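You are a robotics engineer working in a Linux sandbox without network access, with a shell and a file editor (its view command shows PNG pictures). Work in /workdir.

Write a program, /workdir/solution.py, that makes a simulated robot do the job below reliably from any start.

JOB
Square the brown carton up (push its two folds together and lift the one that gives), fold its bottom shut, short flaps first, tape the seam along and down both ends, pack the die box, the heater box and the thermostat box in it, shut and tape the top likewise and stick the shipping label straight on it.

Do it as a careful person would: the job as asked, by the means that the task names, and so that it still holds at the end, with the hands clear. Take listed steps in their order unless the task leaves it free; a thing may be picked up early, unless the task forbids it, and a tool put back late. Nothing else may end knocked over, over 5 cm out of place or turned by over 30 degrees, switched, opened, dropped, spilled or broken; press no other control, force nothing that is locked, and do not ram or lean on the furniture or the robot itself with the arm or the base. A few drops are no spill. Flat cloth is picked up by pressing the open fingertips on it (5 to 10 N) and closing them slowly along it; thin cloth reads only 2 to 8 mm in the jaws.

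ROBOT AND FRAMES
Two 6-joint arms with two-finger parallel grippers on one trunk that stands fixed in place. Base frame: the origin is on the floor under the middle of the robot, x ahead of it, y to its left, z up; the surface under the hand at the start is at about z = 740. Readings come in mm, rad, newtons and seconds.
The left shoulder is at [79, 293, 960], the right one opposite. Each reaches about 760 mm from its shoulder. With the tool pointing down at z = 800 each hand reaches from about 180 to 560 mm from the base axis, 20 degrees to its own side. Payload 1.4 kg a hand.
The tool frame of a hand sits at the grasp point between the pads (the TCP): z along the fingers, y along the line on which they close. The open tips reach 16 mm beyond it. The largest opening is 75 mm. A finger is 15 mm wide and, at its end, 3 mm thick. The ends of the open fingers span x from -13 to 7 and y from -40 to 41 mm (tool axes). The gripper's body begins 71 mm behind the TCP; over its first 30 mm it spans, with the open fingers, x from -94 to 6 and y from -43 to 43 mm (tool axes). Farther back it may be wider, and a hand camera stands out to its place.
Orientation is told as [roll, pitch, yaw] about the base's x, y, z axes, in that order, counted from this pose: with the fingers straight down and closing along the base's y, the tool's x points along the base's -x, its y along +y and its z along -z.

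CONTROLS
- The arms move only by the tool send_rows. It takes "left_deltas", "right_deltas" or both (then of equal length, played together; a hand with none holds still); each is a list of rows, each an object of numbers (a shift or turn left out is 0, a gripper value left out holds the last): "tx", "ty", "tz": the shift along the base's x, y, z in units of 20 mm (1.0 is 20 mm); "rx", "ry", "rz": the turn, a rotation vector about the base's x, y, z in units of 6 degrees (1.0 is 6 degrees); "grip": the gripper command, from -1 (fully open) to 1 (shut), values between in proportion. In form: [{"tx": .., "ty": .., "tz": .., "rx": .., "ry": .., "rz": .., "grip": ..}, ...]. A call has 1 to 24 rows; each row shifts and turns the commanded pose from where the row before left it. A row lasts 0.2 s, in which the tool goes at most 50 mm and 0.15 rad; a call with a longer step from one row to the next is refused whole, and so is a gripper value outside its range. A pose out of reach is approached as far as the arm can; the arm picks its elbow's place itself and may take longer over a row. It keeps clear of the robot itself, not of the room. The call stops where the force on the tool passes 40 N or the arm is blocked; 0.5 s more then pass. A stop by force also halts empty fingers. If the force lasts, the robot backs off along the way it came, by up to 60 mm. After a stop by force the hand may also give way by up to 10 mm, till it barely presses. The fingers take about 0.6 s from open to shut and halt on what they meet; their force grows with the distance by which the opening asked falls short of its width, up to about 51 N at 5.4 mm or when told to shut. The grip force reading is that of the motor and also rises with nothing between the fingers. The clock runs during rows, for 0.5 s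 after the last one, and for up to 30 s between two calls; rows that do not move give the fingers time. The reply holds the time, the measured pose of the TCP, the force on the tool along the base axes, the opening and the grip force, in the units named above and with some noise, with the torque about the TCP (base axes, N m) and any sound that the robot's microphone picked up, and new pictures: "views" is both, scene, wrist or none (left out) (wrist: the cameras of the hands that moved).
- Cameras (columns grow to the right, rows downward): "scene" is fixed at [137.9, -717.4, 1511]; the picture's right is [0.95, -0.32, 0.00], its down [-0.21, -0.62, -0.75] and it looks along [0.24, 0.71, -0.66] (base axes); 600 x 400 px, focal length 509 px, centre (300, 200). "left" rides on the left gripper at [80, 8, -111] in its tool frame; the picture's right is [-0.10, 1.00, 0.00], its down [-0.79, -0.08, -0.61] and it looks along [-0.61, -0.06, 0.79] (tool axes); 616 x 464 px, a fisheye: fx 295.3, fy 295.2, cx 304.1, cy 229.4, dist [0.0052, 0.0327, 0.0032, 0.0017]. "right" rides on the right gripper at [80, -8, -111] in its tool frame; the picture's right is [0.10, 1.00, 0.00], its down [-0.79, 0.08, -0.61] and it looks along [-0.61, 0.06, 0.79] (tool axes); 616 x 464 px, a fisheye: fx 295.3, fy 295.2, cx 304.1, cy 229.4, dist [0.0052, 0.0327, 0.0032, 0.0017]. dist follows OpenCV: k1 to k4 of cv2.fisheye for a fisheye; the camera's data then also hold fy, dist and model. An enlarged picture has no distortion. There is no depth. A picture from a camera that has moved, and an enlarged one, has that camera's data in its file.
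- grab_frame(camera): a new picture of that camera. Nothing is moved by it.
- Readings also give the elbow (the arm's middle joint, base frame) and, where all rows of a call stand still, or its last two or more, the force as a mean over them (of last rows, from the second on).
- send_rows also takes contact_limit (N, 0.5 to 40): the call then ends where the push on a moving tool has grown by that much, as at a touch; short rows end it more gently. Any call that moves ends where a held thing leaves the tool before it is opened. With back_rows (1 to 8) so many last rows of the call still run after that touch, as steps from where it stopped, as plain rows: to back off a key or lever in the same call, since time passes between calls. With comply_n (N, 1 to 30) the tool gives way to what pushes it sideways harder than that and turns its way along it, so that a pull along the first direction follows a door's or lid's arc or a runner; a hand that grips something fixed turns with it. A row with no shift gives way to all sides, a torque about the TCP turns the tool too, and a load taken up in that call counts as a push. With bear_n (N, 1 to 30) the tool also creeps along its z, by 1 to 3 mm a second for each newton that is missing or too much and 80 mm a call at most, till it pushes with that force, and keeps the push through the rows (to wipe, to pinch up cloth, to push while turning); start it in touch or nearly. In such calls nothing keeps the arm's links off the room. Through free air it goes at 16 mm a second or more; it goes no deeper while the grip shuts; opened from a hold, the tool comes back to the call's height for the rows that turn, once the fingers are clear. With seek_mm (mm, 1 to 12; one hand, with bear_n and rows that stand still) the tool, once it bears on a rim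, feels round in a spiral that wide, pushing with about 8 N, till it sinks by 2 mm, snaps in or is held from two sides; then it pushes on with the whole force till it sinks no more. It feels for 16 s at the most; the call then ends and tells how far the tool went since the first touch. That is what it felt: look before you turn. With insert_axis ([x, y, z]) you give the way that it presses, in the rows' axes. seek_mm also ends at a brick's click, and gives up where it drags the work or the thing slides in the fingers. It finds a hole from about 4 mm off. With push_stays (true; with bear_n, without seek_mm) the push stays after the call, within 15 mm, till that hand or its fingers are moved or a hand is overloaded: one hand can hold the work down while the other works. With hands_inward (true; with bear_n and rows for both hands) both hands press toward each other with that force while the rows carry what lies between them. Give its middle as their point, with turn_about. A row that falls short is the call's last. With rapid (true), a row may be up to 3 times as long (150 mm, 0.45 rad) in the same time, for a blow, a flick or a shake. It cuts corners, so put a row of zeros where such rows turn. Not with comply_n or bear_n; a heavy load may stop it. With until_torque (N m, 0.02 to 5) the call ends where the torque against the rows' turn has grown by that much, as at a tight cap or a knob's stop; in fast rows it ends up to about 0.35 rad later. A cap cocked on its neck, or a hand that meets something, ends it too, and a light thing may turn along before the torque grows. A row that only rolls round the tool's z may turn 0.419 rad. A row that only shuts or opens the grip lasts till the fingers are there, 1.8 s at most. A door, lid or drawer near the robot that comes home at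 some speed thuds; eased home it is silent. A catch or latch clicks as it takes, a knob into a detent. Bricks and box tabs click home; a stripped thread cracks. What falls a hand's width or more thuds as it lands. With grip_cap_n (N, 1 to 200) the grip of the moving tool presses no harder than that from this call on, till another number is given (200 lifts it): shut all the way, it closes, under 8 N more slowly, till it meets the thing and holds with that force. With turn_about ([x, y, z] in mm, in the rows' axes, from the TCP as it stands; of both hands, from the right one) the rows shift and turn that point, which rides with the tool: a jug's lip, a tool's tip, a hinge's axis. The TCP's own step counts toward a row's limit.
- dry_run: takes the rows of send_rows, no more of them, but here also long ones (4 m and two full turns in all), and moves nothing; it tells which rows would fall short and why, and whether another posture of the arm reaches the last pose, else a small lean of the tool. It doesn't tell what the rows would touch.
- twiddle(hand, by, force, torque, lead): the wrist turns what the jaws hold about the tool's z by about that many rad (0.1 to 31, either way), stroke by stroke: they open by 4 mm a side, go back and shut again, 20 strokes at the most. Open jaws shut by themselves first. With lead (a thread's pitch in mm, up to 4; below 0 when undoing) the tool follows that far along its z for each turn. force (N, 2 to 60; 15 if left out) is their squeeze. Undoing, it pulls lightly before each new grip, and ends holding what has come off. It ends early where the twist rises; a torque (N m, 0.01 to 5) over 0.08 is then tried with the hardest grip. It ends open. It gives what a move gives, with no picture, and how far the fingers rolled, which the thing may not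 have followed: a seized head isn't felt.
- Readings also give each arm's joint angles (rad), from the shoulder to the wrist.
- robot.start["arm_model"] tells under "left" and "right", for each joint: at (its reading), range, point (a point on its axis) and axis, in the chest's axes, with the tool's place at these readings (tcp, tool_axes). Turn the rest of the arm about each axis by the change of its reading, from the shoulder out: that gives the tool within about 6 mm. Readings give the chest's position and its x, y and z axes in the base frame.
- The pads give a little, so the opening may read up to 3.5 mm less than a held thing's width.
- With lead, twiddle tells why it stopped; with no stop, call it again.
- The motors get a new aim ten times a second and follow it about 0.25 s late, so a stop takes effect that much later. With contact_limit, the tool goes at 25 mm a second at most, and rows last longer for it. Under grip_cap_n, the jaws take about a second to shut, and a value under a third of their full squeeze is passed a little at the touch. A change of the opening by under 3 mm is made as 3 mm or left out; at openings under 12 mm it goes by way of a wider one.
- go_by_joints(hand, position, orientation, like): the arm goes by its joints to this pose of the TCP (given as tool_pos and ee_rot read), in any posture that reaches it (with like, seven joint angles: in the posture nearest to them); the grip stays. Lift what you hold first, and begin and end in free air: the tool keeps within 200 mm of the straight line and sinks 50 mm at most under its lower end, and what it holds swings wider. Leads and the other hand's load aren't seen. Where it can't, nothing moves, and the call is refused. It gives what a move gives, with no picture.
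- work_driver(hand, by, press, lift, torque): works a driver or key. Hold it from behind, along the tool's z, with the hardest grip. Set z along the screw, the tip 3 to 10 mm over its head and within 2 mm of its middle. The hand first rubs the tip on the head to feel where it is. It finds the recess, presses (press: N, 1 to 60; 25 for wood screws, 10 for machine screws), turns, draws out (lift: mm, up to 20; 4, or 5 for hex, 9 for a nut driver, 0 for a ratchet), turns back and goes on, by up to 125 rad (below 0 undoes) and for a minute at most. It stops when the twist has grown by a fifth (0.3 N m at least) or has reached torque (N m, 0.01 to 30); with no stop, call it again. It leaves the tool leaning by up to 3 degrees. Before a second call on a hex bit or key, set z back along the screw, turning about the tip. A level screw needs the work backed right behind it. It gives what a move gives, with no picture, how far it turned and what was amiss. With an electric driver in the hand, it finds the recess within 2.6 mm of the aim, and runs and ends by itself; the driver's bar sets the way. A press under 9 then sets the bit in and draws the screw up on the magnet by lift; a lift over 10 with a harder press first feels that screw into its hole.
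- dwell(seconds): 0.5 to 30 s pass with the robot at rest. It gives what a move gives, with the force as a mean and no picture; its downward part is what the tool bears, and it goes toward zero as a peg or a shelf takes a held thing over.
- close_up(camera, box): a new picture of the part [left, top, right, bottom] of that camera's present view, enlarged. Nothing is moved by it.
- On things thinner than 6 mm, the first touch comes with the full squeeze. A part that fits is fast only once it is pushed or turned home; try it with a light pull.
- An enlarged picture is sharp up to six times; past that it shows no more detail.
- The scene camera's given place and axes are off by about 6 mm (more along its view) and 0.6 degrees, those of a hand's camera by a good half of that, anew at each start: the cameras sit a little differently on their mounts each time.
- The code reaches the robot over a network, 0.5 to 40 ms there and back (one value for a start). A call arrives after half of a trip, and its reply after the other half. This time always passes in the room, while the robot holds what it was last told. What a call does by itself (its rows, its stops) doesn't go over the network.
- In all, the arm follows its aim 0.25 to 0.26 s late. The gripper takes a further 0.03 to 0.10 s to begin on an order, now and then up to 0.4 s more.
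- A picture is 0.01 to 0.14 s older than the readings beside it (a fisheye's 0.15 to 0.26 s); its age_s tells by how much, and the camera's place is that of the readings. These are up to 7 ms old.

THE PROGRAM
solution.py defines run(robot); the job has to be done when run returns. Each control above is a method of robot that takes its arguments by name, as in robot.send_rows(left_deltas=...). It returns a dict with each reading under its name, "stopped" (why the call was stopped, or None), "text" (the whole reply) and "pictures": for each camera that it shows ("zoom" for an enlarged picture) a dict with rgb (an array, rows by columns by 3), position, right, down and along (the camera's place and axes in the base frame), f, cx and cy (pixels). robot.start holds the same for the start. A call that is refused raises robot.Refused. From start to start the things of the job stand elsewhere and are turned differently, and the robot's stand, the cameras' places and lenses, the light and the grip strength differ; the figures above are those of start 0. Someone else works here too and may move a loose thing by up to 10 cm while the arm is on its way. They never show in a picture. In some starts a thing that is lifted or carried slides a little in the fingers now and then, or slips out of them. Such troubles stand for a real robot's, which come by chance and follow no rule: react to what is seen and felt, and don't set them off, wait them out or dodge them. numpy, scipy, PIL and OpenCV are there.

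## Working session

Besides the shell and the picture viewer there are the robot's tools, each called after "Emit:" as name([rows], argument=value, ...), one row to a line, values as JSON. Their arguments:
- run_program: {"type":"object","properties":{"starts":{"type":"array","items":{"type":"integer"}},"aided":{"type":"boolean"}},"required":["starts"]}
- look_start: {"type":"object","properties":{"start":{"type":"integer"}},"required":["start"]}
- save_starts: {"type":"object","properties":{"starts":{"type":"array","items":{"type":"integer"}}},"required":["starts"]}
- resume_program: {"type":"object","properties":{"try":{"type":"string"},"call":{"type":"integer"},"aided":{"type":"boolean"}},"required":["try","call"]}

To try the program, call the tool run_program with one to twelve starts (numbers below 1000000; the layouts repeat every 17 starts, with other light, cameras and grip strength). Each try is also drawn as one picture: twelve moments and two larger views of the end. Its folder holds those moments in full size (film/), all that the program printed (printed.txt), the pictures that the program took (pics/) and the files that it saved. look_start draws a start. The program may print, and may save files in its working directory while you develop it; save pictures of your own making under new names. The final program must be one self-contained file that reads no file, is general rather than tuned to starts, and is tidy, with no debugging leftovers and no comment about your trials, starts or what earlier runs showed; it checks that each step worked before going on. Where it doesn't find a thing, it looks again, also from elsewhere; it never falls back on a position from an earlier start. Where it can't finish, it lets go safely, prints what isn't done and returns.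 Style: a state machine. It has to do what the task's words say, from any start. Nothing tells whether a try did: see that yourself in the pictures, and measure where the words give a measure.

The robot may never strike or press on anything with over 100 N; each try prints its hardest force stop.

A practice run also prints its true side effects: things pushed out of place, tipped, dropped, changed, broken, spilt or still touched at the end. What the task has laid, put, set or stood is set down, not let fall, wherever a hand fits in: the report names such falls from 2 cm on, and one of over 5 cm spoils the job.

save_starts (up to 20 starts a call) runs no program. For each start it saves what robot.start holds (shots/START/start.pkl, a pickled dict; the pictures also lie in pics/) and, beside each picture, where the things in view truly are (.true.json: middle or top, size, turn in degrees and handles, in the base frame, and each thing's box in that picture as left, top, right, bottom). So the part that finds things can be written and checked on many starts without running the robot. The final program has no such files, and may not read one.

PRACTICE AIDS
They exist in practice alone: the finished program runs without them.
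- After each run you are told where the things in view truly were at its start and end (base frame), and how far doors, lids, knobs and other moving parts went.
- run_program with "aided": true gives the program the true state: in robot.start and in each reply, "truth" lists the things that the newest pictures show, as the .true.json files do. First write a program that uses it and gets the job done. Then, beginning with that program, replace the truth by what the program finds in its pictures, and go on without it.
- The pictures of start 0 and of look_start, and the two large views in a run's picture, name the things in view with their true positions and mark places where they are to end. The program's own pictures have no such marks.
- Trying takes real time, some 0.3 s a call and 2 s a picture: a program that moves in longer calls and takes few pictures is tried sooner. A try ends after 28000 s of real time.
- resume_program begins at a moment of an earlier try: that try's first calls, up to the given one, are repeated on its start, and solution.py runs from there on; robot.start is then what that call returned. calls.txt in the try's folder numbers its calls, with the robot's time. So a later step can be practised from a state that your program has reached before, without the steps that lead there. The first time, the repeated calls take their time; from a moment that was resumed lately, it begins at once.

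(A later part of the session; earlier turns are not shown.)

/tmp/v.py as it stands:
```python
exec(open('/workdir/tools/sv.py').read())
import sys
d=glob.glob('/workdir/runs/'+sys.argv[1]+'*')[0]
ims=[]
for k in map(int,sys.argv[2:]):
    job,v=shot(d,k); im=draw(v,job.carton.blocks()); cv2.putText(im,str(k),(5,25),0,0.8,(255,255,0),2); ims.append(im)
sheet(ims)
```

```bash
cd /workdir; cat src/g_skill.py
```

```text
# ---------------------------------------------------------------- the hands' skills

class Grip:
    """How a thing is held: the TCP and the tool's axes in the thing's own axes, the width between the jaws, and its drawbacks."""

    def __init__(self, at, R, width, opening, squeeze, cost=0.0):
        self.at, self.R, self.width, self.opening, self.squeeze, self.cost = at, R, width, opening, squeeze, cost

    def goal(self, x, up=0.0, back=0.0, **how):
        R = rz(x[2]) @ self.R
        return Goal(on_table(x) + rz(x[2]) @ self.at + up*EZ - back*R[:, 2], R, point=TCP, **how)


class Hands:
    """What the hands can do."""
    SIDES = {LEFT: 0, RIGHT: 180}
    CLAMP_RANGE = -138, -42

    def __init__(self, rig):
        self.rig, self.space = rig, Space(rig)
        self.sight = Sight(rig, self.space)
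        self.things, self.carton = self.sight.things, self.sight.things['carton']
        self.held, self.packed, self.tries = {}, [], 1

    def stand_aside(self, *hands):
        self.space.make_way(self.sight.wide.eye, self.carton.corners(), hands, 270)

    def lean(self, h, slants, spots, later=(), twists=(0, -25, 25)):
        """Axes in which shut fingers best reach these spots (a place and the heading of the push), as for a push along x.

        At the later spots the carton has come along."""
        options = grid(slants, range(-30, 55, 10), twists, (1, -1))
        R = np.array([frame(V(tand(slant), side*tand(pitch), -1), y=-side*EX) @ rz(twist) for slant, pitch, twist, side in options])
        rate = np.min([self.space.rate(h, at, rz(a) @ R, gap=0, tips=False, **{how: ['carton']})
                       for how, places in (('touching', spots), ('without', later)) for at, a in places], 0)
        best = np.argmax(np.minimum(rate, 22) - np.abs(options[:, :3] - V(slants[0], 10, 0)) @ V(0.15, 0.05, 0.08))
        expect(rate[best] > -5*self.tries, f'no room for the {h} hand')
        return R[best]

    def press(self, h, normal, force, point=TIP):
        """Presses on a face that is about where the hand is meant to be; returns how much farther on it is."""
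        start = self.rig.wanted(h, point)[0]
        for _ in range(4):
            self.rig.move(**{h: Goal(push=force*normal, point=point)})
            at = self.rig.wanted(h, point)[0]
            beyond = (self.rig.where(h, point) - at) @ normal
            self.rig.move(**{h: Goal(at + beyond*normal, push=force*normal, point=point)}, speed=60)
            if abs(beyond) < 3:
                break
        return (self.rig.where(h, point) - start) @ normal

    def clamp(self, path, half, hover, squeeze, planted=None, stride=3):
        """Takes the carton between the shut fingers of both hands and carries it along a path of middles and headings.

        The flat one is first pushed up to a planted hand, so that the tips on the table get under its thin edge. The hold is
        checked after each stride of the path."""
        rig, (first, a), (last, b) = self.rig, path[0], path[-1]
        stops = [(first, a), (first + hover*EZ, a), *path[1:], (last + hover*EZ, b)]
        R, offset, wide = {}, dict.fromkeys(HANDS, np.zeros(3)), 11 if planted else 20

        def facing(h, c):
            return self.SIDES[h] - 90 + 0.6*(c + 90)
        for h, side in self.SIDES.items():
            spots = [(middle - (half + wide - 4)*toward(c + side), facing(h, c)) for middle, c in stops]
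            R[h] = self.lean(h, (12, 20, 4) if planted else (32, 40, 48, 22), spots[:2], spots[2:])

        def goals(middle, c, out, force=None, lift=0, down=0):
            return {h: Goal(middle + offset[h] - (half + out)*toward(c + side), rz(facing(h, c)) @ R[h], 0,
                            None if force is None else force*toward(c + side) + (lift - down*(h == planted))*EZ)
                    for h, side in self.SIDES.items()}

        def go(*steps, **how):
            rig.move(**{h: [goals(*step)[h] for step in steps] for h in HANDS}, **how)

        def check(c):
            span = (rig.where(RIGHT) - rig.where(LEFT)) @ toward(c)
            expect(-25 < span - 2*half < 15, "the carton isn't between the fingers")
        self.space.approach(**goals(first + hover*EZ, a, wide + 6))
        self.sight.recheck('carton', *HANDS)
        go((first + 25*bool(planted)*EZ, a, wide), settle=3)
        if planted:
            go((first - 6*EZ, a, wide, 0), speed=60)
            offset = {h: (rig.where(h) - first + 0.25*rig.force(h))*EZ + 1.5*(1 - 2*(h == planted))*EZ for h in HANDS}
            back = toward(a + self.SIDES[planted])
            go((first, a, wide, 0, 0, 6), (first - (wide + 4)*back, a, -4, 0, 0, 6), speed=30)
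            go((first - wide*back, a, 0, squeeze, 0, 6), speed=30)
        else:
            go((first, a, wide, 0), (first, a, -4, 0), (first, a, 0, squeeze/2), speed=40)
        steps = [(middle, c, 0, squeeze, 0.7*len(self.packed)) for middle, c in path] + [(last, b, 0, 0)]
        for k in range(0, len(steps), stride):
            c = steps[max(0, k - 1)][1]
            check(c)
            for h in HANDS:
                rig.steer(h, [toward(c), EZ][:1 + bool(planted)])
            go(*steps[k:k + stride], speed=70, turn=20)
        go((last + 3*EZ, b, wide, 0), speed=60)
        go((last + hover*EZ, b, wide + 6))

    def quarter_turns(self, yaw, turn):
        """Splits a turn of the carton into clampings: for each the side that is taken (0 to 3) and the share of the turn done."""
        steps, done = [], 0.0
        while not steps or abs(turn - done) > 2:
            headings = wrap(yaw + done + 90*np.arange(4) + 90) - 90
            gains = np.clip(headings + turn - done, *self.CLAMP_RANGE) - headings
            usable = (headings >= self.CLAMP_RANGE[0] - 3) & (headings <= self.CLAMP_RANGE[1] + 3)
            side = int(np.argmin(np.abs(turn - done - gains) + 1000*~usable + 3*(np.arange(4) % 2)))
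            done += gains[side]
            steps.append((side, min(1.0, done/turn) if abs(turn) > 2 else 1.0))
        return steps[:-1] + [(steps[-1][0], 1.0)]

    def sweep(self, states, sides):
        """Points that the carton covers in these states, with room for the fingers on these sides."""
        a, b = self.carton.reach()
        sheet = grid(np.linspace(-a, a, int(a/15)), np.linspace(-b, b, int(b/15)), [15] if self.carton.flat else [25, 75])
        fingers = grid((-1, 1), (-15, 0, 15), (45,)) if self.carton.flat else np.zeros((0, 3))
        return np.vstack([on_table(x) + np.vstack([sheet, fingers*V((a, b)[side % 2] + 35, 1, 1) @ rz(90*side).T]) @ rz(x[2]).T
                          for x, side in zip(states, sides)])

    def way_for_carton(self, target, loose=()):
        """The clearest way to a place and heading: its states, the side that is clamped at each, and the least room on it."""
        start = self.carton.x[:3]
        steps = self.quarter_turns(start[2], target[2] - start[2])
        shares = np.concatenate([np.linspace(a, b, 6) for a, (_, b) in zip([0] + [share for _, share in steps], steps)])
        sides = np.repeat([side for side, _ in steps], 6)
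        ways = []
        for bulge in grid((0, -25, 25, -50), (0, -25, 25, -50, 50), (0,)):
            states = start + shares[:, None]*(target - start) + np.sin(math.pi*shares)[:, None]*bulge
            room = np.array([self.space.distance(self.sweep([x], [side]), ['carton', *loose]).min() for x, side in zip(states, sides)])
            ways.append((np.minimum(room, 20).mean() + min(room[1:].min(), 15) - 0.04*norm(bulge), states, room[1:].min()))
            if ways[-1][0] >= 35:
                break
        _, states, room = max(ways, key=lambda way: way[0])
        return states, sides, room

    def shift_carton(self, target, slack=V(15, 15, 5)):
        """Slides the carton to a place and heading."""
        carton = self.carton
        for _ in range(7):
            self.sight.locate('carton')
            if (np.abs(carton.x[:3] - target) < slack).all():
                return
            states, sides, _ = self.way_for_carton(target)
            height = TABLE if carton.flat else carton.middle()[2] + 18
            path = [(V(x, y, height), wrap(yaw + 90*sides[0])) for x, y, yaw in states[:6]]
            lifted = [(middle + (11 if carton.flat else 4)*EZ, a) for middle, a in path]
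            how = (70, 5 if sides[0] % 2 else 8, RIGHT if sides[0] == 2 else LEFT) if carton.flat else (90, 6, None, 9)
            self.clamp([path[0], *lifted, path[-1]], carton.reach()[sides[0] % 2] + carton.flat, *how)
            carton.x[:3] = states[5]
        raise Trouble("the carton doesn't go where it should")

    def turn_carton(self, degrees, place=None):
        """Slides the standing carton to its place, with either end toward this heading."""
        yaw = self.carton.x[2]
        self.shift_carton(V(*(self.bench if place is None else place), yaw + wrap(degrees - yaw, 180)))

    def roll_carton(self, before, height, place, form, *others):
        """Rolls the carton a quarter turn away from the robot, into another form, and sets it down at a place.

        It is lifted by a point on its ends, so far before its middle and at this height, and swings round by its own weight.
        While both ends are open it would shear if it hung free, so then an edge stays on the table."""
        carton = self.carton
        carton.x[2] = a = wrap(carton.x[2] + 90, 180) - 90
        ahead, lying = toward(a + 90), carton.form.lying
        at = carton.place - before*ahead + height*EZ + lying*(height - 72)/tand(carton.x[3])*toward(a)
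        beyond = before + (74 if not lying else 52 if carton.form.lower_shut else 121)
        clear, short, early = (18, 10, 0) if form.lower_shut else (8, 24, 25)
        end = on_table(place) + (height - early - (74 if lying else 121))*ahead + (beyond - 1)*EZ
        top = end*FLAT + (TABLE + math.hypot(beyond, height) + clear)*EZ - short*ahead
        path = [(at + s*(top - at), a) for s in np.linspace(0, 1, 4)] + [(top + s*(end - top) + lift*EZ, a) for s, lift in ((0.5, 0), (1, 0), (1, -1))]
        carton.forms = [carton.form, form, *others]
        try:
            self.clamp(path, 104, 100, 5, stride=4)
            carton.x[:2], carton.form = place, form
        finally:
            carton.x[3], carton.doubt[3] = 90 if form.lower_shut else carton.x[3], 3 if form.lower_shut else 12
            self.lose_sight((carton.x[:2] + place)/2, (220, 300, 176))

    def lose_sight(self, place, size):
        """Till the carton is seen again, the arms keep out of all the room that it may take up."""
        self.space.things['carton'] = unknown = Thing([Block((0, 0, size[2]/2), size)])
        unknown.x = V(*place[:2], self.carton.x[2])

    def fold(self, flap, path, rest, remedy=None):
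        """One hand pushes a flap in about its crease, while the other keeps the carton from sliding; it springs back to rest.

        The path gives the fingertips' way inward and upward from the crease, and the slope and strength of their push."""
        rig, carton = self.rig, self.carton
        if carton.form.flaps[flap]:
            carton.forms = []
            return
        crease, inward = carton.crease(flap)
        h, a = (LEFT if inward[1] < 0 else RIGHT), heading(inward)
        across = (carton.LONG, carton.SHORT)[flap > 1] + carton.CARD

        def spot(d, z):
            return crease + d*inward + z*EZ
        before, carton.form = carton.form, carton.form.folded(120, flap)
        try:
            pusher = rz(a) @ self.lean(h, (22, 30, 14), [(spot(*step[:2]), a) for step in [(-25, 90), *path]])
        finally:
            carton.form = before
        backstop = rz(a + 180) @ self.lean(OTHER[h], (25, 33, 17), [(spot(across + d, z), a + 180) for d, z in ((25, 90), (4, -16))])

        def go(*steps, **how):
            rig.move(**{h: [Goal(spot(d, z), pusher, 0, push) for (d, z, push), _ in steps],
                        OTHER[h]: [Goal(spot(across + d, z), backstop, 0, push) for _, (d, z, push) in steps]}, **how)
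        self.space.approach(**{h: Goal(spot(-25, 90), pusher, 0), OTHER[h]: Goal(spot(across + 25, 90), backstop, 0)})
        self.sight.recheck('carton', *HANDS)
        crease = carton.crease(flap)[0]
        go(((-22, 57, None), (20, -16, None)), settle=3)
        carton.forms = [before.folded(angle, flap) for angle in (0, rest)]
        steps = [((d, z, force*(cosd(slope)*inward - sind(slope)*EZ)), (4, -16, -0.7*force*cosd(slope)*inward)) for d, z, slope, force in path]
        go(((-12, 57, TOUCH), (4, -16, TOUCH)), *steps[:-3], speed=60)
        expect((rig.lag(OTHER[h]) - rig.lag(h)) @ inward < 27, "the flap doesn't give", remedy)
        go(*steps[-3:], speed=60, hold=10*(flap > 1))
        expect(norm(rig.lag(h)) < 20, "the flap doesn't go down", remedy)
        go(((50, 22, TOUCH), (10, -16, TOUCH)), ((35, 55, TOUCH), (25, -10, TOUCH)), speed=80)
        go(((25, 90, None), (25, 90, None)))
        carton.form, carton.forms = carton.forms[1], []

    def rate_grips(self, h, name, grips, x):
        """How well a thing in this state can be taken with each grip."""
        at, R = (np.array([getattr(grip, part) for grip in grips]) for part in ('at', 'R'))
        at, R, gaps = on_table(x) + at @ rz(x[2]).T, rz(x[2]) @ R, np.array([grip.opening for grip in grips])
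        rate = np.zeros(len(grips))
        for gap in set(gaps):
            k = gaps == gap
            rate[k] = np.min([self.space.rate(h, at[k] - back*R[k, :, 2], R[k], TCP, gap=gap, without=[name]) for back in (0, 35, 70)], 0)
        return rate

    def grasp(self, h, name, grip):
        rig, arm, thing = self.rig, self.rig.arm[h], self.things[name]
        self.space.approach(**{h: grip.goal(thing.x, back=70, gap=grip.opening)})
        self.sight.recheck(name, h)
        rig.move(**{h: grip.goal(thing.x, back=30)}, settle=2)
        rig.move(**{h: grip.goal(thing.x, push=TOUCH)}, speed=80)
        rig.move(**{h: Goal(gap=0, push=TOUCH)}, hold=7, cap=grip.squeeze)
        if not -6 < rig.gap(h) - grip.width < 4 + 20*abs(grip.R[2, 1]):
            rig.move(**{h: Goal(gap=grip.opening, push=TOUCH)}, hold=3, cap=200)
            raise Trouble(f"the {name} isn't in the fingers")
        off = grip.R.T @ (thing.axes.T @ (rig.where(h, TCP) - thing.place) - grip.at)
        grip = Grip(grip.at + grip.R @ (off*V(1, 0, 1)), grip.R, grip.width, grip.opening, grip.squeeze)
        balls = thing.balls()
        arm.held = np.column_stack([(balls[:, :3] - grip.at) @ grip.R, balls[:, 3]])
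        arm.load = thing.weight, arm.held[:, :3].mean(0)
        self.held[h] = name, grip
        del self.space.things[name]

    def take(self, h, name, grip):
        self.grasp(h, name, grip)
        self.rig.move(**{h: self.held[h][1].goal(self.things[name].x, up=25)}, speed=100)

    def feel_grip(self, h):
        name, grip = self.held[h]
        expect(self.rig.gap(h) > grip.width - 8, f'the {name} has slipped out of the fingers')
        return name, grip

    def check_grip(self, h, form, *cameras):
        """Looks how a held thing sits in the fingers by now."""
        name, grip = self.feel_grip(h)
        tcp, R = self.rig.pose(h)
        axes = R @ grip.R.T
        seen = self.sight.check_hold(h, form, tcp - axes @ grip.at, axes, (5, 1.5, 5, 0.7, 5, 0.7), *cameras)
        if seen is not None:
            origin, axes = seen
            self.held[h] = name, Grip(axes.T @ (tcp - origin), axes.T @ R, grip.width, grip.opening, grip.squeeze)

    def lower(self, h, goals):
        """Takes what a hand holds down through these goals, till it bears on something; returns how far above the last it is."""
        rig = self.rig
        free = rig.force(h)[2]
        for k, goal in enumerate(goals + goals[-1:]*3):
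            if k >= len(goals):
                if rig.lag(h, TCP)[2] < 4:
                    break
                rig.steer(h, [EX, EY], TCP, 0.8)
            rig.move(**{h: goal}, speed=50)
            if rig.force(h)[2] - free > 9 and rig.lag(h, TCP)[2] > 3:
                break
        self.feel_grip(h)
        return (rig.where(h, TCP) - goals[-1].at)[2]

    def let_go(self, h, gap):
        name, _ = self.held.pop(h)
        arm = self.rig.arm[h]
        arm.held, arm.load = np.zeros((0, 4)), None
        self.rig.move(**{h: Goal(gap=gap, push=TOUCH)}, hold=3, cap=200)
        return name

    def put(self, h, x):
        """Sets what a hand holds down on the table."""
        grip = self.held[h][1]
        self.space.approach(**{h: grip.goal(x, up=28)})
        self.rig.move(**{h: grip.goal(x, up=20)}, settle=3)
        self.lower(h, [grip.goal(x, up=up, push=TOUCH) for up in (8, -2)])
        self.leave(h, x)

    def leave(self, h, x):
        name, grip = self.held[h]
        self.things[name].x, self.space.things[name] = x, self.things[name]
        self.let_go(h, grip.opening)
        self.rig.move(**{h: grip.goal(x, back=70)})

    def back_off(self):
        """Takes both hands off whatever they touch; what they have lost is noted as lying about."""
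        for h, (name, grip) in list(self.held.items()):
            if self.rig.gap(h) < grip.width - 8:
                self.space.things[self.let_go(h, grip.opening)] = self.things[name]
                self.things[name].forms = box_forms(name) if name in BOXES else []
        goals = {}
        for h in HANDS:
            at, R = self.rig.where(h), self.rig.wanted(h)[1]
            away = unit((at - self.carton.place)*FLAT)
            ways = np.array([at + far*unit(way) for far in (100, 70, 35, 10) for way in (-R[:, 2], EZ - R[:, 2], EZ, EZ + away)])
            q, margin = self.rig.arm[h].solve(ways - R @ TIP, np.array([R]*len(ways)))
            worth = np.minimum(np.minimum(margin, self.space.room({h: q})), 15) - 0.7*np.arange(len(ways))
            goals[h] = [Goal(at, push=TOUCH), Goal(ways[np.argmax(worth)])]
        self.rig.move(**goals, speed=100)
        self.rig.realign()
```

```bash
cd /workdir; cat src/f_sight.py; cat tools/plan.py
```

```text
class Sight:
    """The cameras. They find the things, and their own errors and those of the arms.

    bias: the scene camera's shift and turn, then for each arm its joints' offsets, its shift and that of its camera."""
    REGION = V(150, -700), V(900, 480)
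    FIRST = {LEFT: 6, RIGHT: 18}

    def __init__(self, rig, space):
        self.rig, self.space, self.things = rig, space, things_of_the_job()
        self.white = {camera: white_of(picture) for camera, picture in rig.now['pictures'].items()}
        root = np.diag([6, 6, 8, 0.01, 0.01, 0.01] + 2*[0.01, 0.012, 0.012, 0.05, 0.035, 0.035, 4, 4, 3, 4, 3, 5])
        for h, k in self.FIRST.items():
            root[k + 6:k + 9, k:k + 6] = -rig.arm[h].levers(rig.joints(h), TCP).T @ root[k:k + 6, k:k + 6]
        self.prior = self.bias, self.spread = np.zeros(len(root)), root @ root.T
        self.views = [self.view(camera, rig.now['pictures'][camera], True) for camera in ('scene', *HANDS)]
        self.wide = self.views[0]

    def view(self, camera, picture, check_mount=False, bare=None):
        view = View(picture, self.white[camera], len(self.bias))
        if camera == 'scene':
            view.gain[:, :6] = np.eye(6)
        else:
            arm, q, k = self.rig.nominal[camera], self.rig.joints(camera), self.FIRST[camera]
            view.pivot, R = arm.pose(q)
            view.gain[:3, k + 9:k + 12] = R
            if check_mount:
                self.check_mount(view, R, self.rig.gap(camera))
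            view.gain[:, k:k + 9] = np.block([[arm.levers(q, TCP).T, np.eye(3)], [arm.chain(q)[2].T, np.zeros((3, 3))]])
            view.doubt = V(1.3, 1.3, 1.3, 0.006, 0.006, 0.006)
        view.error = view.gain @ self.bias
        for h in HANDS:
            centres, radii = self.rig.arm[h].spheres(self.rig.joints(h))
            shown = np.ones(len(radii), bool)
            shown[Arm.HAND_BALLS:-Arm.LINKS] = h != bare
            shown[Arm.PALM:Arm.HAND_BALLS] = shown[-Arm.LINKS:] = h != camera
            view.hide(centres[shown], radii[shown] + 3)
        return view

    def check_mount(self, view, R, gap):
        """Learns how a hand's camera sits from where it shows the open fingers."""
        fingers = Thing([Block(view.pivot + R @ (side*gap/2*EY) - TABLE*EZ, (2, 2*side, 2), 'dark', R, FINGER) for side in (-1, 1)])
        fingers.doubt, view.doubt = np.zeros(3), V(0.5, 0.5, 0.5, 0, 0, 0)
        fit = Fit([view], [fingers], *self.prior, (10, 6, 3, 2, 1.5))
        if fit.match > 0.55:
            self.bias, self.prior = self.bias + fit.bias - self.prior[0], (fit.bias, fit.spread)

    def take(self, camera, points=None, **how):
        """A new picture; of the scene camera, enlarged round these points. What the hands hold is left out, but for a bare one."""
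        if camera == 'scene' and points is not None:
            uv, size = self.wide.project(points, self.bias[:6]), V(*self.wide.grey.shape[::-1])
            half = np.clip(((np.ptp(uv, axis=0) + 70)/size).max(), 0.25, 1)*size/2
            middle = np.clip((uv.min(0) + uv.max(0))/2, half, size - half)
            if half[0] < 0.42*size[0]:
                box = [round(v) for v in (*middle - half, *middle + half)]
                return self.view(camera, self.rig.call('close_up', camera=camera, box=box)['pictures']['zoom'], **how)
        return self.view(camera, self.rig.call('grab_frame', camera=camera)['pictures'][camera], **how)

    def search(self, view, name, low, high):
        """Seeks a thing between two corners of the table, and notes where and in which form it is."""
        thing, found = self.things[name], []
        before = thing.form, thing.x
        for thing.form, thing.x in thing.variants():
            view.error = view.gain @ self.bias
            starts = likely_states(view, thing, low, high, self.space.blocks([name]))
            for state, score in [start for start in starts if start[1] > 0.25] + [(thing.x, 0.5)]*(name in self.space.things):
                fit = Fit([view], [thing], self.bias, self.spread, (14, 8, 5, 3, 3), [state])
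                if fit.match > 0.72 and fit.sight > thing.enough:
                    found.append((fit.match + 0.4*score + 0.2*fit.sight, thing.form, fit.states[0]))
        view.error, (thing.form, thing.x) = view.gain @ self.bias, before
        if found:
            _, thing.form, state = max(found, key=lambda option: option[0])
            thing.adopt(state)
            self.space.things[name] = thing
        return bool(found)

    def calibrate(self, views, known, reach, trust):
        """Fits all the known things at once, and learns the errors from that."""
        things = list(self.space.things.values())
        fit = things and Fit(views, things, *known, reach, trust=trust, guess=self.bias)
        if not fit or fit.match < 0.7 or fit.matched < 25:
            return False
        self.bias, self.spread = fit.bias, fit.spread
        for h, k in self.FIRST.items():
            self.rig.arm[h].offset, self.rig.arm[h].shift = fit.bias[k:k + 6], fit.bias[k + 6:k + 9]
        for thing, state in zip(things, fit.states):
            thing.adopt(state)
        return True

    def gather(self, view):
        """Learns from a view, and seeks in it what is still missing."""
        if view.doubt.any() and not self.calibrate([view], (self.bias, 2*self.spread), (35, 25, 15, 8, 5), 8):
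            return
        self.views.append(view)
        for name, thing in self.things.items():
            fit = name in self.space.things and Fit([view], [thing], self.bias, self.spread, (6, 3))
            if not fit or fit.match < 0.6 and fit.sight > thing.enough:
                self.search(view, name, *self.REGION)
        self.calibrate(self.views, self.prior, (6, 3), 1)

    def survey(self):
        """Finds all the things, from the scene camera and from postures of the hands all over the table."""
        first, self.views = self.views, []
        self.gather(first[0])
        views = self.look_round(HANDS)
        self.gather(next(views))
        for view in first[1:]:
            self.gather(view)
        for look in (((400, 200, 890, 0, 10), (330, -170, 860, 30, 0)), ((380, -10, 860, 30, 10), (400, -450, 890, 0, 10)),
                     ((440, -60, 870, 20, 35), (330, -400, 860, -20, 20)), ((300, 220, 900, -10, 0), (400, -230, 860, 25, 30))):
            self.space.travel(**{h: self.space.posture(h, V(x, y, z), rot(EX, -roll*self.rig.arm[h].side) @ rot(EY, -pitch) @ DOWN)
                                 for h, (x, y, z, roll, pitch) in zip(HANDS, look)})
            for h in HANDS:
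                self.gather(self.take(h, check_mount=True))
        while set(self.things) - set(self.space.things) and (view := next(views, None)):
            self.gather(view)
        missing = [name for name in self.things if name not in self.space.things]
        if missing:
            raise Trouble(f"can't find the {' and the '.join(missing)}")
        if not self.calibrate(self.views, self.prior, (4, 3, 3), 1):
            raise Trouble("the pictures don't agree")
        self.turn_by_slots(self.things['carton'])
        self.find_leaflet()

    def find_leaflet(self):
        """The leaflet stands at the back and faces the robot; it is known by its drawings."""
        leaflet = Thing(LEAFLET, 90)
        leaflet.x[2] = -90
        leaflet.x, score = max((likely_states(view, leaflet, *self.REGION, self.space.blocks())[0] for view in self.views),
                               key=lambda found: found[1])
        if score > 0.45:
            self.space.things['leaflet'] = leaflet

    def turn_by_slots(self, carton):
        """The flat carton's heading runs from its short upper panel to its long one; the slots lie between them."""
        def darkness(side):
            lines = np.array([[(side*(u - 30), side*v, 10) for v in (*range(-112, -60, 6), *range(64, 116, 6))] for u in range(-8, 9)])
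            total = 0
            for view in self.views:
                uv = view.project(carton.place + lines @ carton.axes.T)
                shade = (np.log(sample(view.grey, uv) + 0.05)*sample(view.whole, uv).min(0)).sum(1)
                total += np.median(shade) - shade.min()
            return total
        carton.x[2] = wrap(carton.x[2] + 180*(darkness(-1) > darkness(1)))

    def peek(self, h, target, side):
        """Points a hand's camera at a place, from one side or the other."""
        arm = self.rig.arm[h]
        poses = [rz(heading(target - arm.base) + turn) @ rot(EX, roll) @ rot(EY, -pitch) @ DOWN
                 for pitch in (5, 20, 35, 50) for roll in (0, 20*side) for turn in (0, 35*side)]
        q, margin = (np.array(part) for part in zip(*(arm.solve(target - far*R[:, 2], R) for far in (170, 230) for R in poses)))
        worth = np.minimum(np.minimum(margin, self.space.room({h: q})), 20) - 0.1*np.arange(len(q))
        if worth.max() > 0:
            self.space.travel(**{h: q[np.argmax(worth)]})
        return worth.max() > 0

    def look_round(self, free):
        """Views of the whole table: the scene camera's, then those of the free hands from here and there."""
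        self.space.make_way(self.wide.eye, grid((250, 400, 550), range(-450, 301, 150), (TABLE,)), free)
        yield self.take('scene')
        for x, y in ((230, 130), (240, 300), (400, 150), (560, 250), (600, 20), (420, 380), (280, -480), (500, -560), (260, -200)):
            h = LEFT if y > -100 else RIGHT
            if h in free and self.peek(h, V(x, y, TABLE + 60), 1):
                yield self.take(h)

    def glances(self, points, free):
        """Ever more laborious views of these points; only the free hands are moved for them."""
        uv = self.wide.project(points, self.bias[:6])
        if ((uv > 0) & (uv < self.wide.grey.shape[::-1])).all(1).mean() > 0.6:
            if sum(self.space.hiding(h, self.rig.joints(h), self.wide.eye, points) for h in HANDS) < 0.3 or not free:
                yield self.take('scene', points)
            if free:
                self.space.make_way(self.wide.eye, points, free)
                yield self.take('scene', points)
        middle = points.mean(0)
        for h in sorted(free, key=lambda h: norm(middle - self.rig.arm[h].base)):
            for side in (1, -1):
                if self.peek(h, middle, side):
                    yield self.take(h)

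    def seek(self, name, free=HANDS):
        """Seeks a thing where it was last, then all over the table. Returns the view that shows it, or None."""
        thing = self.things[name]
        for views, region in ((self.glances(thing.corners(), free), (thing.x[:2] - 150, thing.x[:2] + 150)),
                              (self.look_round(free), self.REGION)):
            for view in views:
                if self.search(view, name, *region):
                    return view
        return None

    def locate(self, name):
        view = self.seek(name)
        expect(view, f"can't find the {name}")
        return view

    def check_hold(self, h, form, origin, axes, doubt, *cameras):
        """Where the thing in a hand truly is: its origin and axes, given as they should be; None if it doesn't show there."""
        thing = Held(form, origin, axes, *self.rig.pose(h), doubt)
        fit = Fit([self.take(camera, thing.corners(), bare=h) for camera in cameras], [thing], self.bias, self.spread)
        return thing.pose(fit.states[0]) if fit.match > 0.5 and fit.matched > 12 else None

    def measure(self, view, thing):
        """The state of a thing that is about where it should be; None if it doesn't show there."""
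        fit = Fit([view], [thing], self.bias, self.spread)
        return fit.states[0] if fit.match > 0.6 and fit.matched > 12 else None

    def shows(self, view, paint, points):
        """The share of those of these points in sight that have this paint."""
        uv = view.project(points)[None]
        seen = sample(view.whole, uv) > 0.9
        expect(seen.mean() > 0.5, 'the view is blocked')
        return float((sample(view.paint(paint), uv)[seen] > 0.4).mean())

    def recheck(self, name, *cameras, tolerance=14):
        """A last look before a thing is touched: is it still where it was?"""
        thing = self.things[name]
        views, fits = [self.take(camera, thing.corners()) for camera in cameras], []
        for thing.form in thing.forms or [thing.form]:
            fits.append((Fit(views, [thing], self.bias, self.spread, (18, 10, 6, 3, 3), trust=2), thing.form))
        fit, thing.form = max(fits, key=lambda option: option[0].match)
        expect(fit.match > 0.55 or fit.sight < 0.1, f'the {name} is no longer where it was')
        if fit.matched > 25:
            before = thing.x
            thing.adopt(fit.states[0])
            expect(norm((thing.x - before)[:3]) < tolerance, f'the {name} has moved')
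        return fit


# plan-only test of box handling on shuffled layouts: plan.py first last
exec(open('/workdir/tools/dry.py').read().rsplit("if __name__",1)[0])
def gap2(a,b):
    pa=np.vstack([k.centre+(grid(np.linspace(-1,1,7),np.linspace(-1,1,7),(0,))*k.half)@k.axes.T for k in a.blocks()]); pa[:,2]=745
    return min(k.distance(pa).min() for k in b.blocks()[:12])
def variant(seed):
    J=make(seed%17)
    if seed>=17:
        r=np.random.default_rng(seed); T=J.space.things; names=list(BOXES); P=[T[n].x.copy() for n in names]; F=T['label feeder'].x.copy()
        for k in range(3000):
            T['label feeder'].x=F+r.normal(size=3)*V(20,20,12)
            for n,i in zip(names,r.permutation(3)): T[n].x=V(*(P[i][:2]+r.normal(size=2)*25),r.uniform(-180,180))
            mov=names+['label feeder']
            if all(T[n].corners()[:,0].min()>175 and T[n].x[1]<385 for n in names) and T['label feeder'].x[0]>445 and all(gap2(T[a],T[b])>32 for a in mov for b in T if a!=b): break
        J.space.room_parts=J.space.room_parts[:1]; J.measure_table()
    return J
def plan(seed,pics=False):
    J=variant(seed); o=[f'{seed}:']; t0=time.time(); P=[plan_pic(J.space.things,str(seed))]
    J.rig.move=lambda **k:None; J.space.approach=lambda **k:None; J.stand_aside=lambda *h:None; J.feel_grip=lambda h:None; J.lower=lambda *a:0
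    def grasp(h,name,grip): J.held[h]=name,grip; del J.space.things[name]; o.append(name[:2]+(f'c{grip.cost:.0f}' if grip.cost>=4 else ''))
    def leave(h,x): name,_=J.held.pop(h); J.things[name].x=x; J.space.things[name]=J.things[name]; o[-1]+='>'
    def shift(target,*a): J.carton.x[:3]=target
    J.grasp=J.take=grasp; J.put=J.leave=leave; J.let_go=lambda h,g:J.held.pop(h); J.shift_carton=shift
    try:
        J.gun_home=J.things['tape gun'].x.copy(); J.things['tape gun'].x=J.gun_stand()
        for J.tries in range(1,8):
            if J.make_room()!='make_room': break
        else: o.append('LOOP')
        left={n:J.things[n].blocks()[0].distance(J.keep_free).min() for n in BOXES}
        o+=[f'INWAY {n[:2]}{d:.0f}' for n,d in left.items() if d<0]; o.append('|')
        c=Carton(); c.x[:3]=J.flat_place; P.append(plan_pic(J.space.things,f'{J.flat_place} {J.bench} {J.packing_place.round()}',[('blue',b) for b in c.blocks()[::3]]))
        J.carton.form=Form(False,True,Form.OPEN); J.carton.x[:4]=*J.bench,-90,90; J.tries=0; n=0
        while len(J.packed)<3:
            J.tries=J.tries+1 if n==len(J.packed) else 1; n=len(J.packed)
            if J.tries>7: o.append('FAIL'); break
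            try: J.pack()
            except Trouble as e: o.append('!')
        P.append(plan_pic(J.space.things,' '.join(o)))
    except Trouble as e: o.append(f'TROUBLE {e}')
    return ' '.join(o),P
if __name__=='__main__':
    ss=range(int(sys.argv[1]),int(sys.argv[2])) if sys.argv[1]!='-' else list(map(int,sys.argv[2:])); Q=[]
    for o,p in Pool(2).imap(plan,ss):
        if sys.argv[1]=='-': Q+=p; print(o)
        else: print(o,end=';  ',flush=True)
    if Q: mont(Q,3,432)
```

```bash
cd /workdir; cat tools/l.sh tools/lg.sh tools/tr.sh tools/v.py; cat src/dev.py | head -120; ls runs/085_start15 | head -50
```

```text
#!/bin/bash
# l.sh RUN FROM TO [width]: compact log between two call numbers
awk -v a=$2 -v b=$3 '/^\[[0-9]+\]/{n=substr($1,2)+0} n>=a && n<=b' $( [ -d runs/$1 ] && echo runs/$1/log.txt || echo runs/$1*/log.txt ) | sed -E -e 's/<[a-z_]+:[0-9]+//g' -e 's/ +/ /g' -e 's/\[ /[/g' -e 's/([0-9])\.[0-9]+/\1/g' -e 's/\. / /g' -e 's/\.\]/]/g' -e 's/-0([] ])/0\1/g' | cut -c1-${4:-190} | uniq
#!/bin/bash
# lg.sh runs/NNN_startS : states, troubles, sightings
grep -E "^===|TROUBLE|LOCATE|RECHECK|HOLD|SHOWS|TEXT|MARGIN|REALIGN" $1/log.txt | sed -e 's/\. */ /g' -e 's/  */ /g' | cut -c1-${2:-170}
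#!/bin/bash
# tr.sh NNN : troubles of all starts of a run
for d in runs/$1_start*; do echo "## $d $(tail -1 $d/printed.txt)"; awk '/^===/{s=$2"@"$4} /^\[[0-9]+\]/{n=$1} /^TROUBLE/{print s, n, $0}' $d/log.txt | sed -e "s/'expect:29'//; s/TROUBLE //; s/'//g" | cut -c1-200; done
exec(open('/workdir/tools/sv.py').read())
import sys
d=min(glob.glob('/workdir/runs/'+sys.argv[1]+'*'),key=len)
ims=[]
for k in map(int,sys.argv[2:]):
    job,v=shot(d,k); im=draw(v,job.carton.blocks()); cv2.putText(im,str(k),(5,25),0,0.8,(255,255,0),2); ims.append(im)
sheet(ims)
np.set_printoptions(precision=1, suppress=True, linewidth=200)
import pickle, base64, time, zlib, io, traceback, collections
NAMES={'tape gun':'red tape gun','label feeder':'shipping label'}
import sys; DEV0=sys._getframe().f_lineno
MAXT=3; RESUME=None; STOP='end'; LOG=[]
def log(*a):
    LOG.append(' '.join(str(x) for x in a)); open('log.txt','w').write('\n'.join(LOG)+'\n')
def caller(skip=()):
    return '<'.join(f'{f.name}:{f.lineno}' for f in traceback.extract_stack()[:-2][::-1] if f.name not in ('go','move','<lambda>','call','send','run','travel','approach','glances','step','logged','both','<listcomp>')+skip and f.lineno<DEV0 and 'solution' in f.filename)[:44]
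class DevRig(Rig):
    def __init__(s, robot):
        s.T = {}; s.newest = {}; s.n = 0; s.pics=3
        s.note(robot.start); Rig.__init__(s, robot)
    def note(s, r):
        if r.get('truth') and r.get('pictures'):
            s.newest = {t['name'].replace('brown carton ', ''): t for t in r['truth']}; s.T.update(s.newest)
    def call(s, name, **kw):
        s.n += 1
        r = Rig.call(s, name, **kw); s.note(r)
        for h in HANDS:
            if h+'_deltas' in kw and len(kw[h+'_deltas'])<24:
                p,R=s.reading(h); d=s.sent[h][0]-p
                if norm(d)>50: open('off.txt','a').write(f"{s.n} {h} {caller().split('<')[0]} {norm(d):.0f} {np.degrees(norm(log_rot(s.sent[h][1]@R.T))):.0f} {norm(s.force(h)):.1f} {int(f'({h} hand): the arm was blocked' in r['text'])}\n")
        extra = [l for l in r['text'].split('\n') if l and not l.startswith(('left_','right_','clock','chest','left joints','right joints','truth','stops so far'))]
        if extra and name=='send_rows': log(f'[{s.n}] TEXT', extra)
        if r.get('pictures'): log(f'[{s.n}] pic#{SHOT[0]+1}', kw.get('camera'), s.truth())
        return r
    def truth(s):
        o=[]
        for n,t in s.newest.items():
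            if n=='brown carton': o.append(f"C{t['centre']}y{t['yaw']:.0f}t{t['tilt']}".replace('.0','').replace(' ',''))
            elif 'now' in t and (abs(t['now'])>2) and n not in ('back wall','right wall'): o.append(''.join(w[0] if w!='back' else 'k' for w in n.split()[:2])+f"={t['now']:.0f}")
        return ' '.join(sorted(o))
    def realign(s):
        if s.adrift: log('   REALIGN',s.adrift)
        Rig.realign(s)
    def move(s, **kw):
        try: Rig.move(s, **kw)
        finally:
            o = f"[{s.n}] t{s.now['clock']:.0f} {caller()}"+(f' MARGIN{s.margin:.0f}' if s.margin<2 else '')
            for h in HANDS:
                if kw.get(h):
                    g=kw[h][-1] if isinstance(kw[h],list) else kw[h]
                    p, R = s.pose(h); pc, Rc = s.wanted(h,g.point)
                    o += f" | {h[0]} {s.where(h,g.point).round()} e{s.where(h,g.point)-pc} r{np.degrees(norm(log_rot(R@Rc.T))):.0f} F{V(*s.now[h+'_contact_force']).round()} g{s.gap(h):.0f}"
            snap=SNAP and any(k in o for k in SNAP)
            log(o.replace('. ',' ').replace('.]',']').replace('  ',' ').replace('  ',' '))
            if snap and sys.exc_info()[0] is None: JOB[0].sight.take('scene',JOB[0].carton.place+CORNERS*V(150,150,130)+130*EZ)
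SNAP=()
def true_state(T,name,thing):
    if name=='carton':
        if 'left wall' in T and 'right wall' in T:
            a,b=V(*T['left wall']['centre']),V(*T['right wall']['centre']); return V(*((a+b)/2)[:2],heading(b-a))
        if 'back wall' in T and 'brown carton' in T:
            a,b=V(*T['back wall']['centre']),V(*T['brown carton']['centre']); return V(*((a+b)/2)[:2],T['brown carton']['yaw'])
    elif NAMES.get(name,name) in T:
        k=T[NAMES.get(name,name)]; return V(*k['centre'][:2],k['yaw'])
JOB=[None]; SHOT=[0]
def dump(name,*what):
    job=JOB[0]; step=job.__dict__.pop('step',None); f=io.BytesIO(); Pk(f).dump((job,*what)); open(name,'wb').write(zlib.compress(f.getvalue()))
    if step: job.step=step
class DevSight(Sight):
    def view(s,camera,picture,*a,**k):
        if JOB[0]: SHOT[0]+=1; dump(f'sv_{SHOT[0]:03d}.pkl',camera,k)
        return Sight0.view(s,camera,picture,*a,**k)
    def err(s,name):
        t=s.things[name]; y=true_state(s.rig.newest,name,t)
        return f'{name} x={t.x.round()} err='+('?' if y is None else f'{V(*(t.x[:2]-y[:2]),wrap(t.x[2]-y[2],t.period))}')
    def seek(s,name,*a,**k):
        d=Sight0.seek(s,name,*a,**k); log('   LOCATE' if d else '   NOTFOUND',s.err(name)); return d
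    def measure(s,view,thing):
        r=Sight0.measure(s,view,thing); t=s.rig.newest.get('shipping label'); log('   MEASURE',thing.x,r,LASTFIT[0],t and (t['centre'],t['yaw'],t['tilt'])); return r
    def recheck(s,name,*a,**k):
        try: return Sight0.recheck(s,name,*a,**k)
        finally: log('   RECHECK',s.err(name),LASTFIT[0])
    def check_hold(s,h,form,origin,axes,*a):
        r=Sight0.check_hold(s,h,form,origin,axes,*a); R=s.rig.pose(h)[1]
        n=JOB[0].held[h][0] if h in JOB[0].held else 'label'; t=s.rig.newest.get(NAMES.get(n,n)); c=V(0,0,29) if 'gun' in n else form[0].centre
        log('   HOLD',n,r and f'{R.T@(r[0]-origin)}{R.T@np.degrees(log_rot(r[1]@axes.T))}',LASTFIT[0],t and f"true y{t['yaw']} t{t['tilt']}"+''.join(f" | {o+a@c-V(*t['centre'])} y{heading(a[:,0]):.0f} t{np.degrees(np.arccos(a[2,2])):.0f}" for o,a in [(origin,axes)]+[r]*bool(r))); return r
    def shows(s,*a):
        r=Sight0.shows(s,*a); log('   SHOWS',round(r,2)); r<0.9 and log('TROUBLE shows'); return r
LASTFIT=['']; Fit0=Fit
class Fit(Fit0):
    def __init__(f,*a,**k):
        Fit0.__init__(f,*a,**k); LASTFIT[0]=f'm{f.match:.2f} s{f.sight:.2f} n{f.matched:.0f}'
Sight0=Sight; Sight=DevSight
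class Pk(pickle.Pickler):
    def persistent_id(s,o):
        if isinstance(o,type) and globals().get(o.__name__) is o and (o is Form or o.__module__==Pk.__module__): return o.__name__
        if o is ROBOT: return 'ROBOT'
        if o is Block.RING: return 'RING'
        if o is CORNERS: return 'CORNERS'
        if isinstance(o,np.ndarray) and o.size>20000: return 'NONE'
class Up(pickle.Unpickler):
    def persistent_load(s,n): return Block.RING if n=='RING' else None if n=='NONE' else globals()[n]
def patch(job): pass
def run(robot):
    global ROBOT; ROBOT=robot
    if RESUME:
        job,state=Up(io.BytesIO(zlib.decompress(base64.b64decode(RESUME)))).load()
        job.sight.wide.grey=np.zeros((400,600)); [a.__dict__.setdefault('restraint',1.0) for a in job.rig.arm.values()]; patch(job)
    else:
        job=Job(DevRig(robot)); state='survey'
    step=job.step; JOB[0]=job
    def logged(state):
        dump(f'ck_{job.rig.n:04d}_{state}.pkl',state)
        log(f'=== {state} call {job.rig.n} t{job.rig.now["clock"]:.0f}')
        if state==STOP or sum(l.startswith('TROUBLE') for l in LOG)>=MAXT: return 'end'
        try: return step(state)
        except Trouble as why:
            log('TROUBLE',why,[f'{f.name}:{f.lineno}' for f in traceback.extract_tb(why.__traceback__)][2:]); raise
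    job.step=logged
    try: job.run(state)
    finally: print(f'calls {job.rig.n} t {job.rig.now["clock"]:.0f}')
calls.txt
ck_0000_survey.pkl
ck_0014_ready_gun.pkl
ck_0032_make_room.pkl
ck_0032_square_up.pkl
ck_0082_square_up.pkl
ck_0083_stand_up.pkl
ck_0097_fold_short_flap.pkl
ck_0122_fold_short_flap.pkl
ck_0132_crease_short_flaps.pkl
ck_0143_fold_long_flap.pkl
ck_0168_fold_long_flap.pkl
ck_0179_tape_end.pkl
ck_0233_check_tape.pkl
ck_0235_tape_end.pkl
ck_0309_check_tape.pkl
ck_0311_tip_over.pkl
ck_0336_stand_up.pkl
ck_0349_pack.pkl
ck_0383_pack.pkl
ck_0397_pack.pkl
ck_0421_pack.pkl
ck_0446_pack.pkl
ck_0458_pack.pkl
ck_0469_pack.pkl
ck_0498_pack.pkl
ck_0519_pack.pkl
ck_0542_fold_short_flap.pkl
ck_0542_pack.pkl
ck_0568_fold_short_flap.pkl
ck_0580_crease_short_flaps.pkl
ck_0590_fold_long_flap.pkl
ck_0613_fold_long_flap.pkl
ck_0622_crease_short_flaps.pkl
ck_0648_fold_long_flap.pkl
ck_0683_crease_short_flaps.pkl
film
film.png
log.txt
off.txt
pics
printed.txt
solution.py
sv_001.pkl
sv_002.pkl
sv_003.pkl
sv_004.pkl
sv_005.pkl
sv_006.pkl
sv_007.pkl
```

```bash
cd /workdir; cat src/c_things.py | sed -n 1,174p
```

```text
# ---------------------------------------------------------------- the things

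class Block:
    """A box, or a cylinder about its third axis; its paint tells how it looks."""
    RING = np.array([(cosd(a), sind(a), z) for a in range(0, 360, 18) for z in (-1, 1)])

    def __init__(self, centre, size, paint=None, axes=np.eye(3), hull=CORNERS):
        self.centre, self.half, self.paint, self.axes, self.hull = V(*centre), V(*size)/2, paint, axes, hull

    def corners(self):
        return self.centre + (self.hull*self.half) @ self.axes.T

    def placed(self, p, R):
        return Block(p + R @ self.centre, 2*self.half, self.paint, R @ self.axes, self.hull)

    def distance(self, points):
        d = np.abs((points - self.centre) @ self.axes)
        if self.hull is self.RING:
            d[..., 0], d[..., 1] = np.hypot(d[..., 0], d[..., 1]), 0
        d = d - self.half
        return np.linalg.norm(np.maximum(d, 0), axis=-1) + np.minimum(d.max(-1), 0)


class Thing:
    """Something that rests on the table. Its state x is its place, its heading and what else may vary, each with a doubt.

    Its form is a list of blocks; where that is in doubt, forms lists those it may have. It looks the same after a turn by period;
    enough is the share of its edges that a picture has to show."""

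    def __init__(self, form, period=360, enough=0.5, doubt=(15, 15, 10), weight=2.4):
        self.form, self.forms, self.period, self.enough, self.weight = form, [], period, enough, weight
        self.doubt, self.x = V(*doubt), np.zeros(len(doubt))

    @property
    def place(self):
        return on_table(self.x)

    @property
    def axes(self):
        return rz(self.x[2])

    def adopt(self, x):
        self.x = x

    def variants(self):
        return [(form, self.x) for form in self.forms or [self.form]]

    def blocks(self, x=None):
        x = self.x if x is None else x
        return [part.placed(on_table(x), rz(x[2])) for part in self.form]

    def corners(self, x=None):
        return np.vstack([block.corners() for block in self.blocks(x)])

    def balls(self):
        """Centres and radii of balls that fill it, in its own axes."""
        found = []
        for part in self.form:
            radius = min(part.half.min(), 15)
            if radius > 5:
                points = grid(*(np.linspace(radius - half, half - radius, math.ceil(half/radius - 0.3)) for half in part.half))
                points = part.centre + points @ part.axes.T
                found += [(*p, radius + 2) for p in points[part.distance(points) < 5 - radius]]
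        return np.array(found).reshape(-1, 4)


class Held(Thing):
    """Something in the fingers, with its origin and axes as they should be; x is its shift and turn in the tool's axes."""

    def __init__(self, form, origin, axes, tcp, R, doubt):
        super().__init__(form, doubt=doubt)
        self.frames = origin, axes, tcp, R

    def pose(self, x):
        origin, axes, tcp, R = self.frames
        turn = exp_rot(R @ np.radians(x[3:]))
        return tcp + R @ x[:3] + turn @ (origin - tcp), turn @ axes

    def blocks(self, x=None):
        return [part.placed(*self.pose(self.x if x is None else x)) for part in self.form]


class Form(collections.namedtuple('Form', 'lying lower_shut flaps')):
    """The carton lies or stands, and its lower end is shut or not; flaps are the upper ones' angles: short -x, +x, long -y, +y."""
    OPEN, SHUT = (0,)*4, (90,)*4

    def folded(self, angle, *flaps):
        return self._replace(flaps=tuple(angle if k in flaps else old for k, old in enumerate(self.flaps)))


class Carton(Thing):
    """The carton. x also holds the angle between its walls, and how far the upper flaps are off the angles of its form.

    Where it lies, the upper flaps are those at its own -y. Where the angle between the walls is in doubt, skews lists some."""
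    LONG, SHORT, WALL, FLAP, CARD = 200.0, 140.0, 101.0, 70.0, 4.0
    CREASES = 47, 47, 51, 51

    def __init__(self):
        super().__init__(Form(True, False, Form.OPEN), 180, 0.4, (15, 15, 10, 0, 0, 0, 0, 0))
        self.x[3], self.skews = 2.0, ()

    def variants(self):
        return [(form, np.concatenate([x[:3], [skew], x[4:]])) for form, x in super().variants() for skew in self.skews or [x[3]]]

    def adopt(self, x):
        self.x = x*(np.arange(len(x)) < 4)

    def middle(self, x=None):
        """The middle of the walls."""
        x = self.x if x is None else x
        if self.form.lying:
            return on_table(x) + (self.CARD + self.SHORT/2*abs(sind(x[3])))*EZ
        return on_table(x) + (52 if self.form.lower_shut else 121)*EZ

    @property
    def top(self):
        return self.middle() + 53*EZ

    @property
    def flat(self):
        return bool(self.form.lying and self.x[3] < 9)

    def reach(self):
        """Half its length and half its width on the table."""
        return V(170 if self.flat else 104, 121 if self.form.lying else 74)

    def crease(self, flap):
        """The middle of an upper flap's crease, and the way from there across the standing carton."""
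        inward = (1, -1)[flap % 2]*toward(self.x[2] + self.x[3]*(flap > 1))
        return self.middle() - ((self.LONG, self.SHORT)[flap > 1] + self.CARD)/2*inward + self.CREASES[flap]*EZ, inward

    def blocks(self, x=None):
        x = self.x if x is None else x
        slant, parts = toward(x[3]), []
        for k, (along, width, across, depth) in enumerate([(slant, self.SHORT, EX, self.LONG)]*2 + [(EX, self.LONG, slant, self.SHORT)]*2):
            side = (-1, 1)[k % 2]
            out = cross(along, EZ)*side*(1 if k < 2 else -1)
            middle = side*depth/2*across + self.CARD/2*out
            parts.append(Block(middle, (width + 4, self.CARD, self.WALL), 'card', np.column_stack([along, out, EZ])))
            upper = self.form.flaps[k] + x[4 + k]*(0 if self.form.flaps == Form.SHUT else 2 if 30 < self.form.flaps[k] < 70 else 1)
            for end, angle in ((1, upper), (-1, 90*self.form.lower_shut)):
                flap = cosd(angle)*end*EZ - sind(angle)*out
                parts.append(Block(middle + self.CREASES[k]*end*EZ + self.FLAP/2*flap, (width - 5, self.CARD, self.FLAP), 'card',
                                   np.column_stack([along, cross(flap, along), flap])))
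        R = rz(x[2]) @ rot(EX, 90) if self.form.lying else rz(x[2])
        return [part.placed(self.middle(x), R) for part in parts]


BOXES = {'heater box': ('white', 115, 46, 36), 'die box': ('green', 110, 52, 40), 'thermostat box': ('orange', 62, 46, 38)}
GUN = [Block((-86.7, -18.5, 29), (127, 20, 29), 'red'), Block((36.4, 9.2, 29), (106, 106, 48), 'orange', hull=Block.RING),
       Block((36.4, 9.2, 54), (74, 74, 1), 'hub', hull=Block.RING), Block((141, -50, 29), (25, 25, 52), 'dark', hull=Block.RING),
       Block((100, -35, 29), (80, 30, 48), None, rz(-20))]
TAPE = [GUN[1], Block((141, -50, 29), (25, 25, 48), 'orange', hull=Block.RING), Block((116, -30, 29), (83, 1, 48), 'orange', rz(-47))]
FEEDER = [Block((0, 30.3, 36.5), (119, 109, 73), 'dark'), Block((0, 0, 75), (76, 114, 0.2), 'white')]
LABEL = [Block((0, 0, 0), (76, 114, 0.2), 'pale')]
SHEET = [Block((0, 0, 0), (420, 306, 1)), Block((101, -95, 1), (97, 68, 1), 'card'),
         Block((-97, -101, 1), (92, 70, 1), 'card', hull=Block.RING), Block((-45, 0, 1), (84, 62, 1), 'card', hull=Block.RING)]
LEAFLET = [part.placed(V(0, -20, 132), rot(EX, 60)) for part in SHEET]
FINGER = np.array([(6, 0, 16), (6, 3, 16), (-7, 0, 16), (6, 0, -10), (-18, 0, -10), (6, 8, -10)], float)


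def box_forms(name):
    """A box as it stands, and as it may lie after a fall. The white one is known by its top and the print on that."""
    paint, a, b, c = BOXES[name]
    return [[Block((0, 0, z/2), (x, y, z), paint)] if paint != 'white' else
            [Block((0, 0, z/2), (x, y, z)), Block((0, 0, z), (x, y, 0.1), 'pale'), Block((0, 0, z), (x - 19, y - 16, 0.1), 'ink')]
            for x, y, z in ((a, b, c), (a, c, b), (b, c, a)) if z < 80]


def things_of_the_job():
    things = {'carton': Carton(), 'label feeder': Thing(FEEDER), 'tape gun': Thing(GUN)}
    return things | {name: Thing(box_forms(name)[0], 180, 0.65, weight=1.5) for name in reversed(BOXES)}
```

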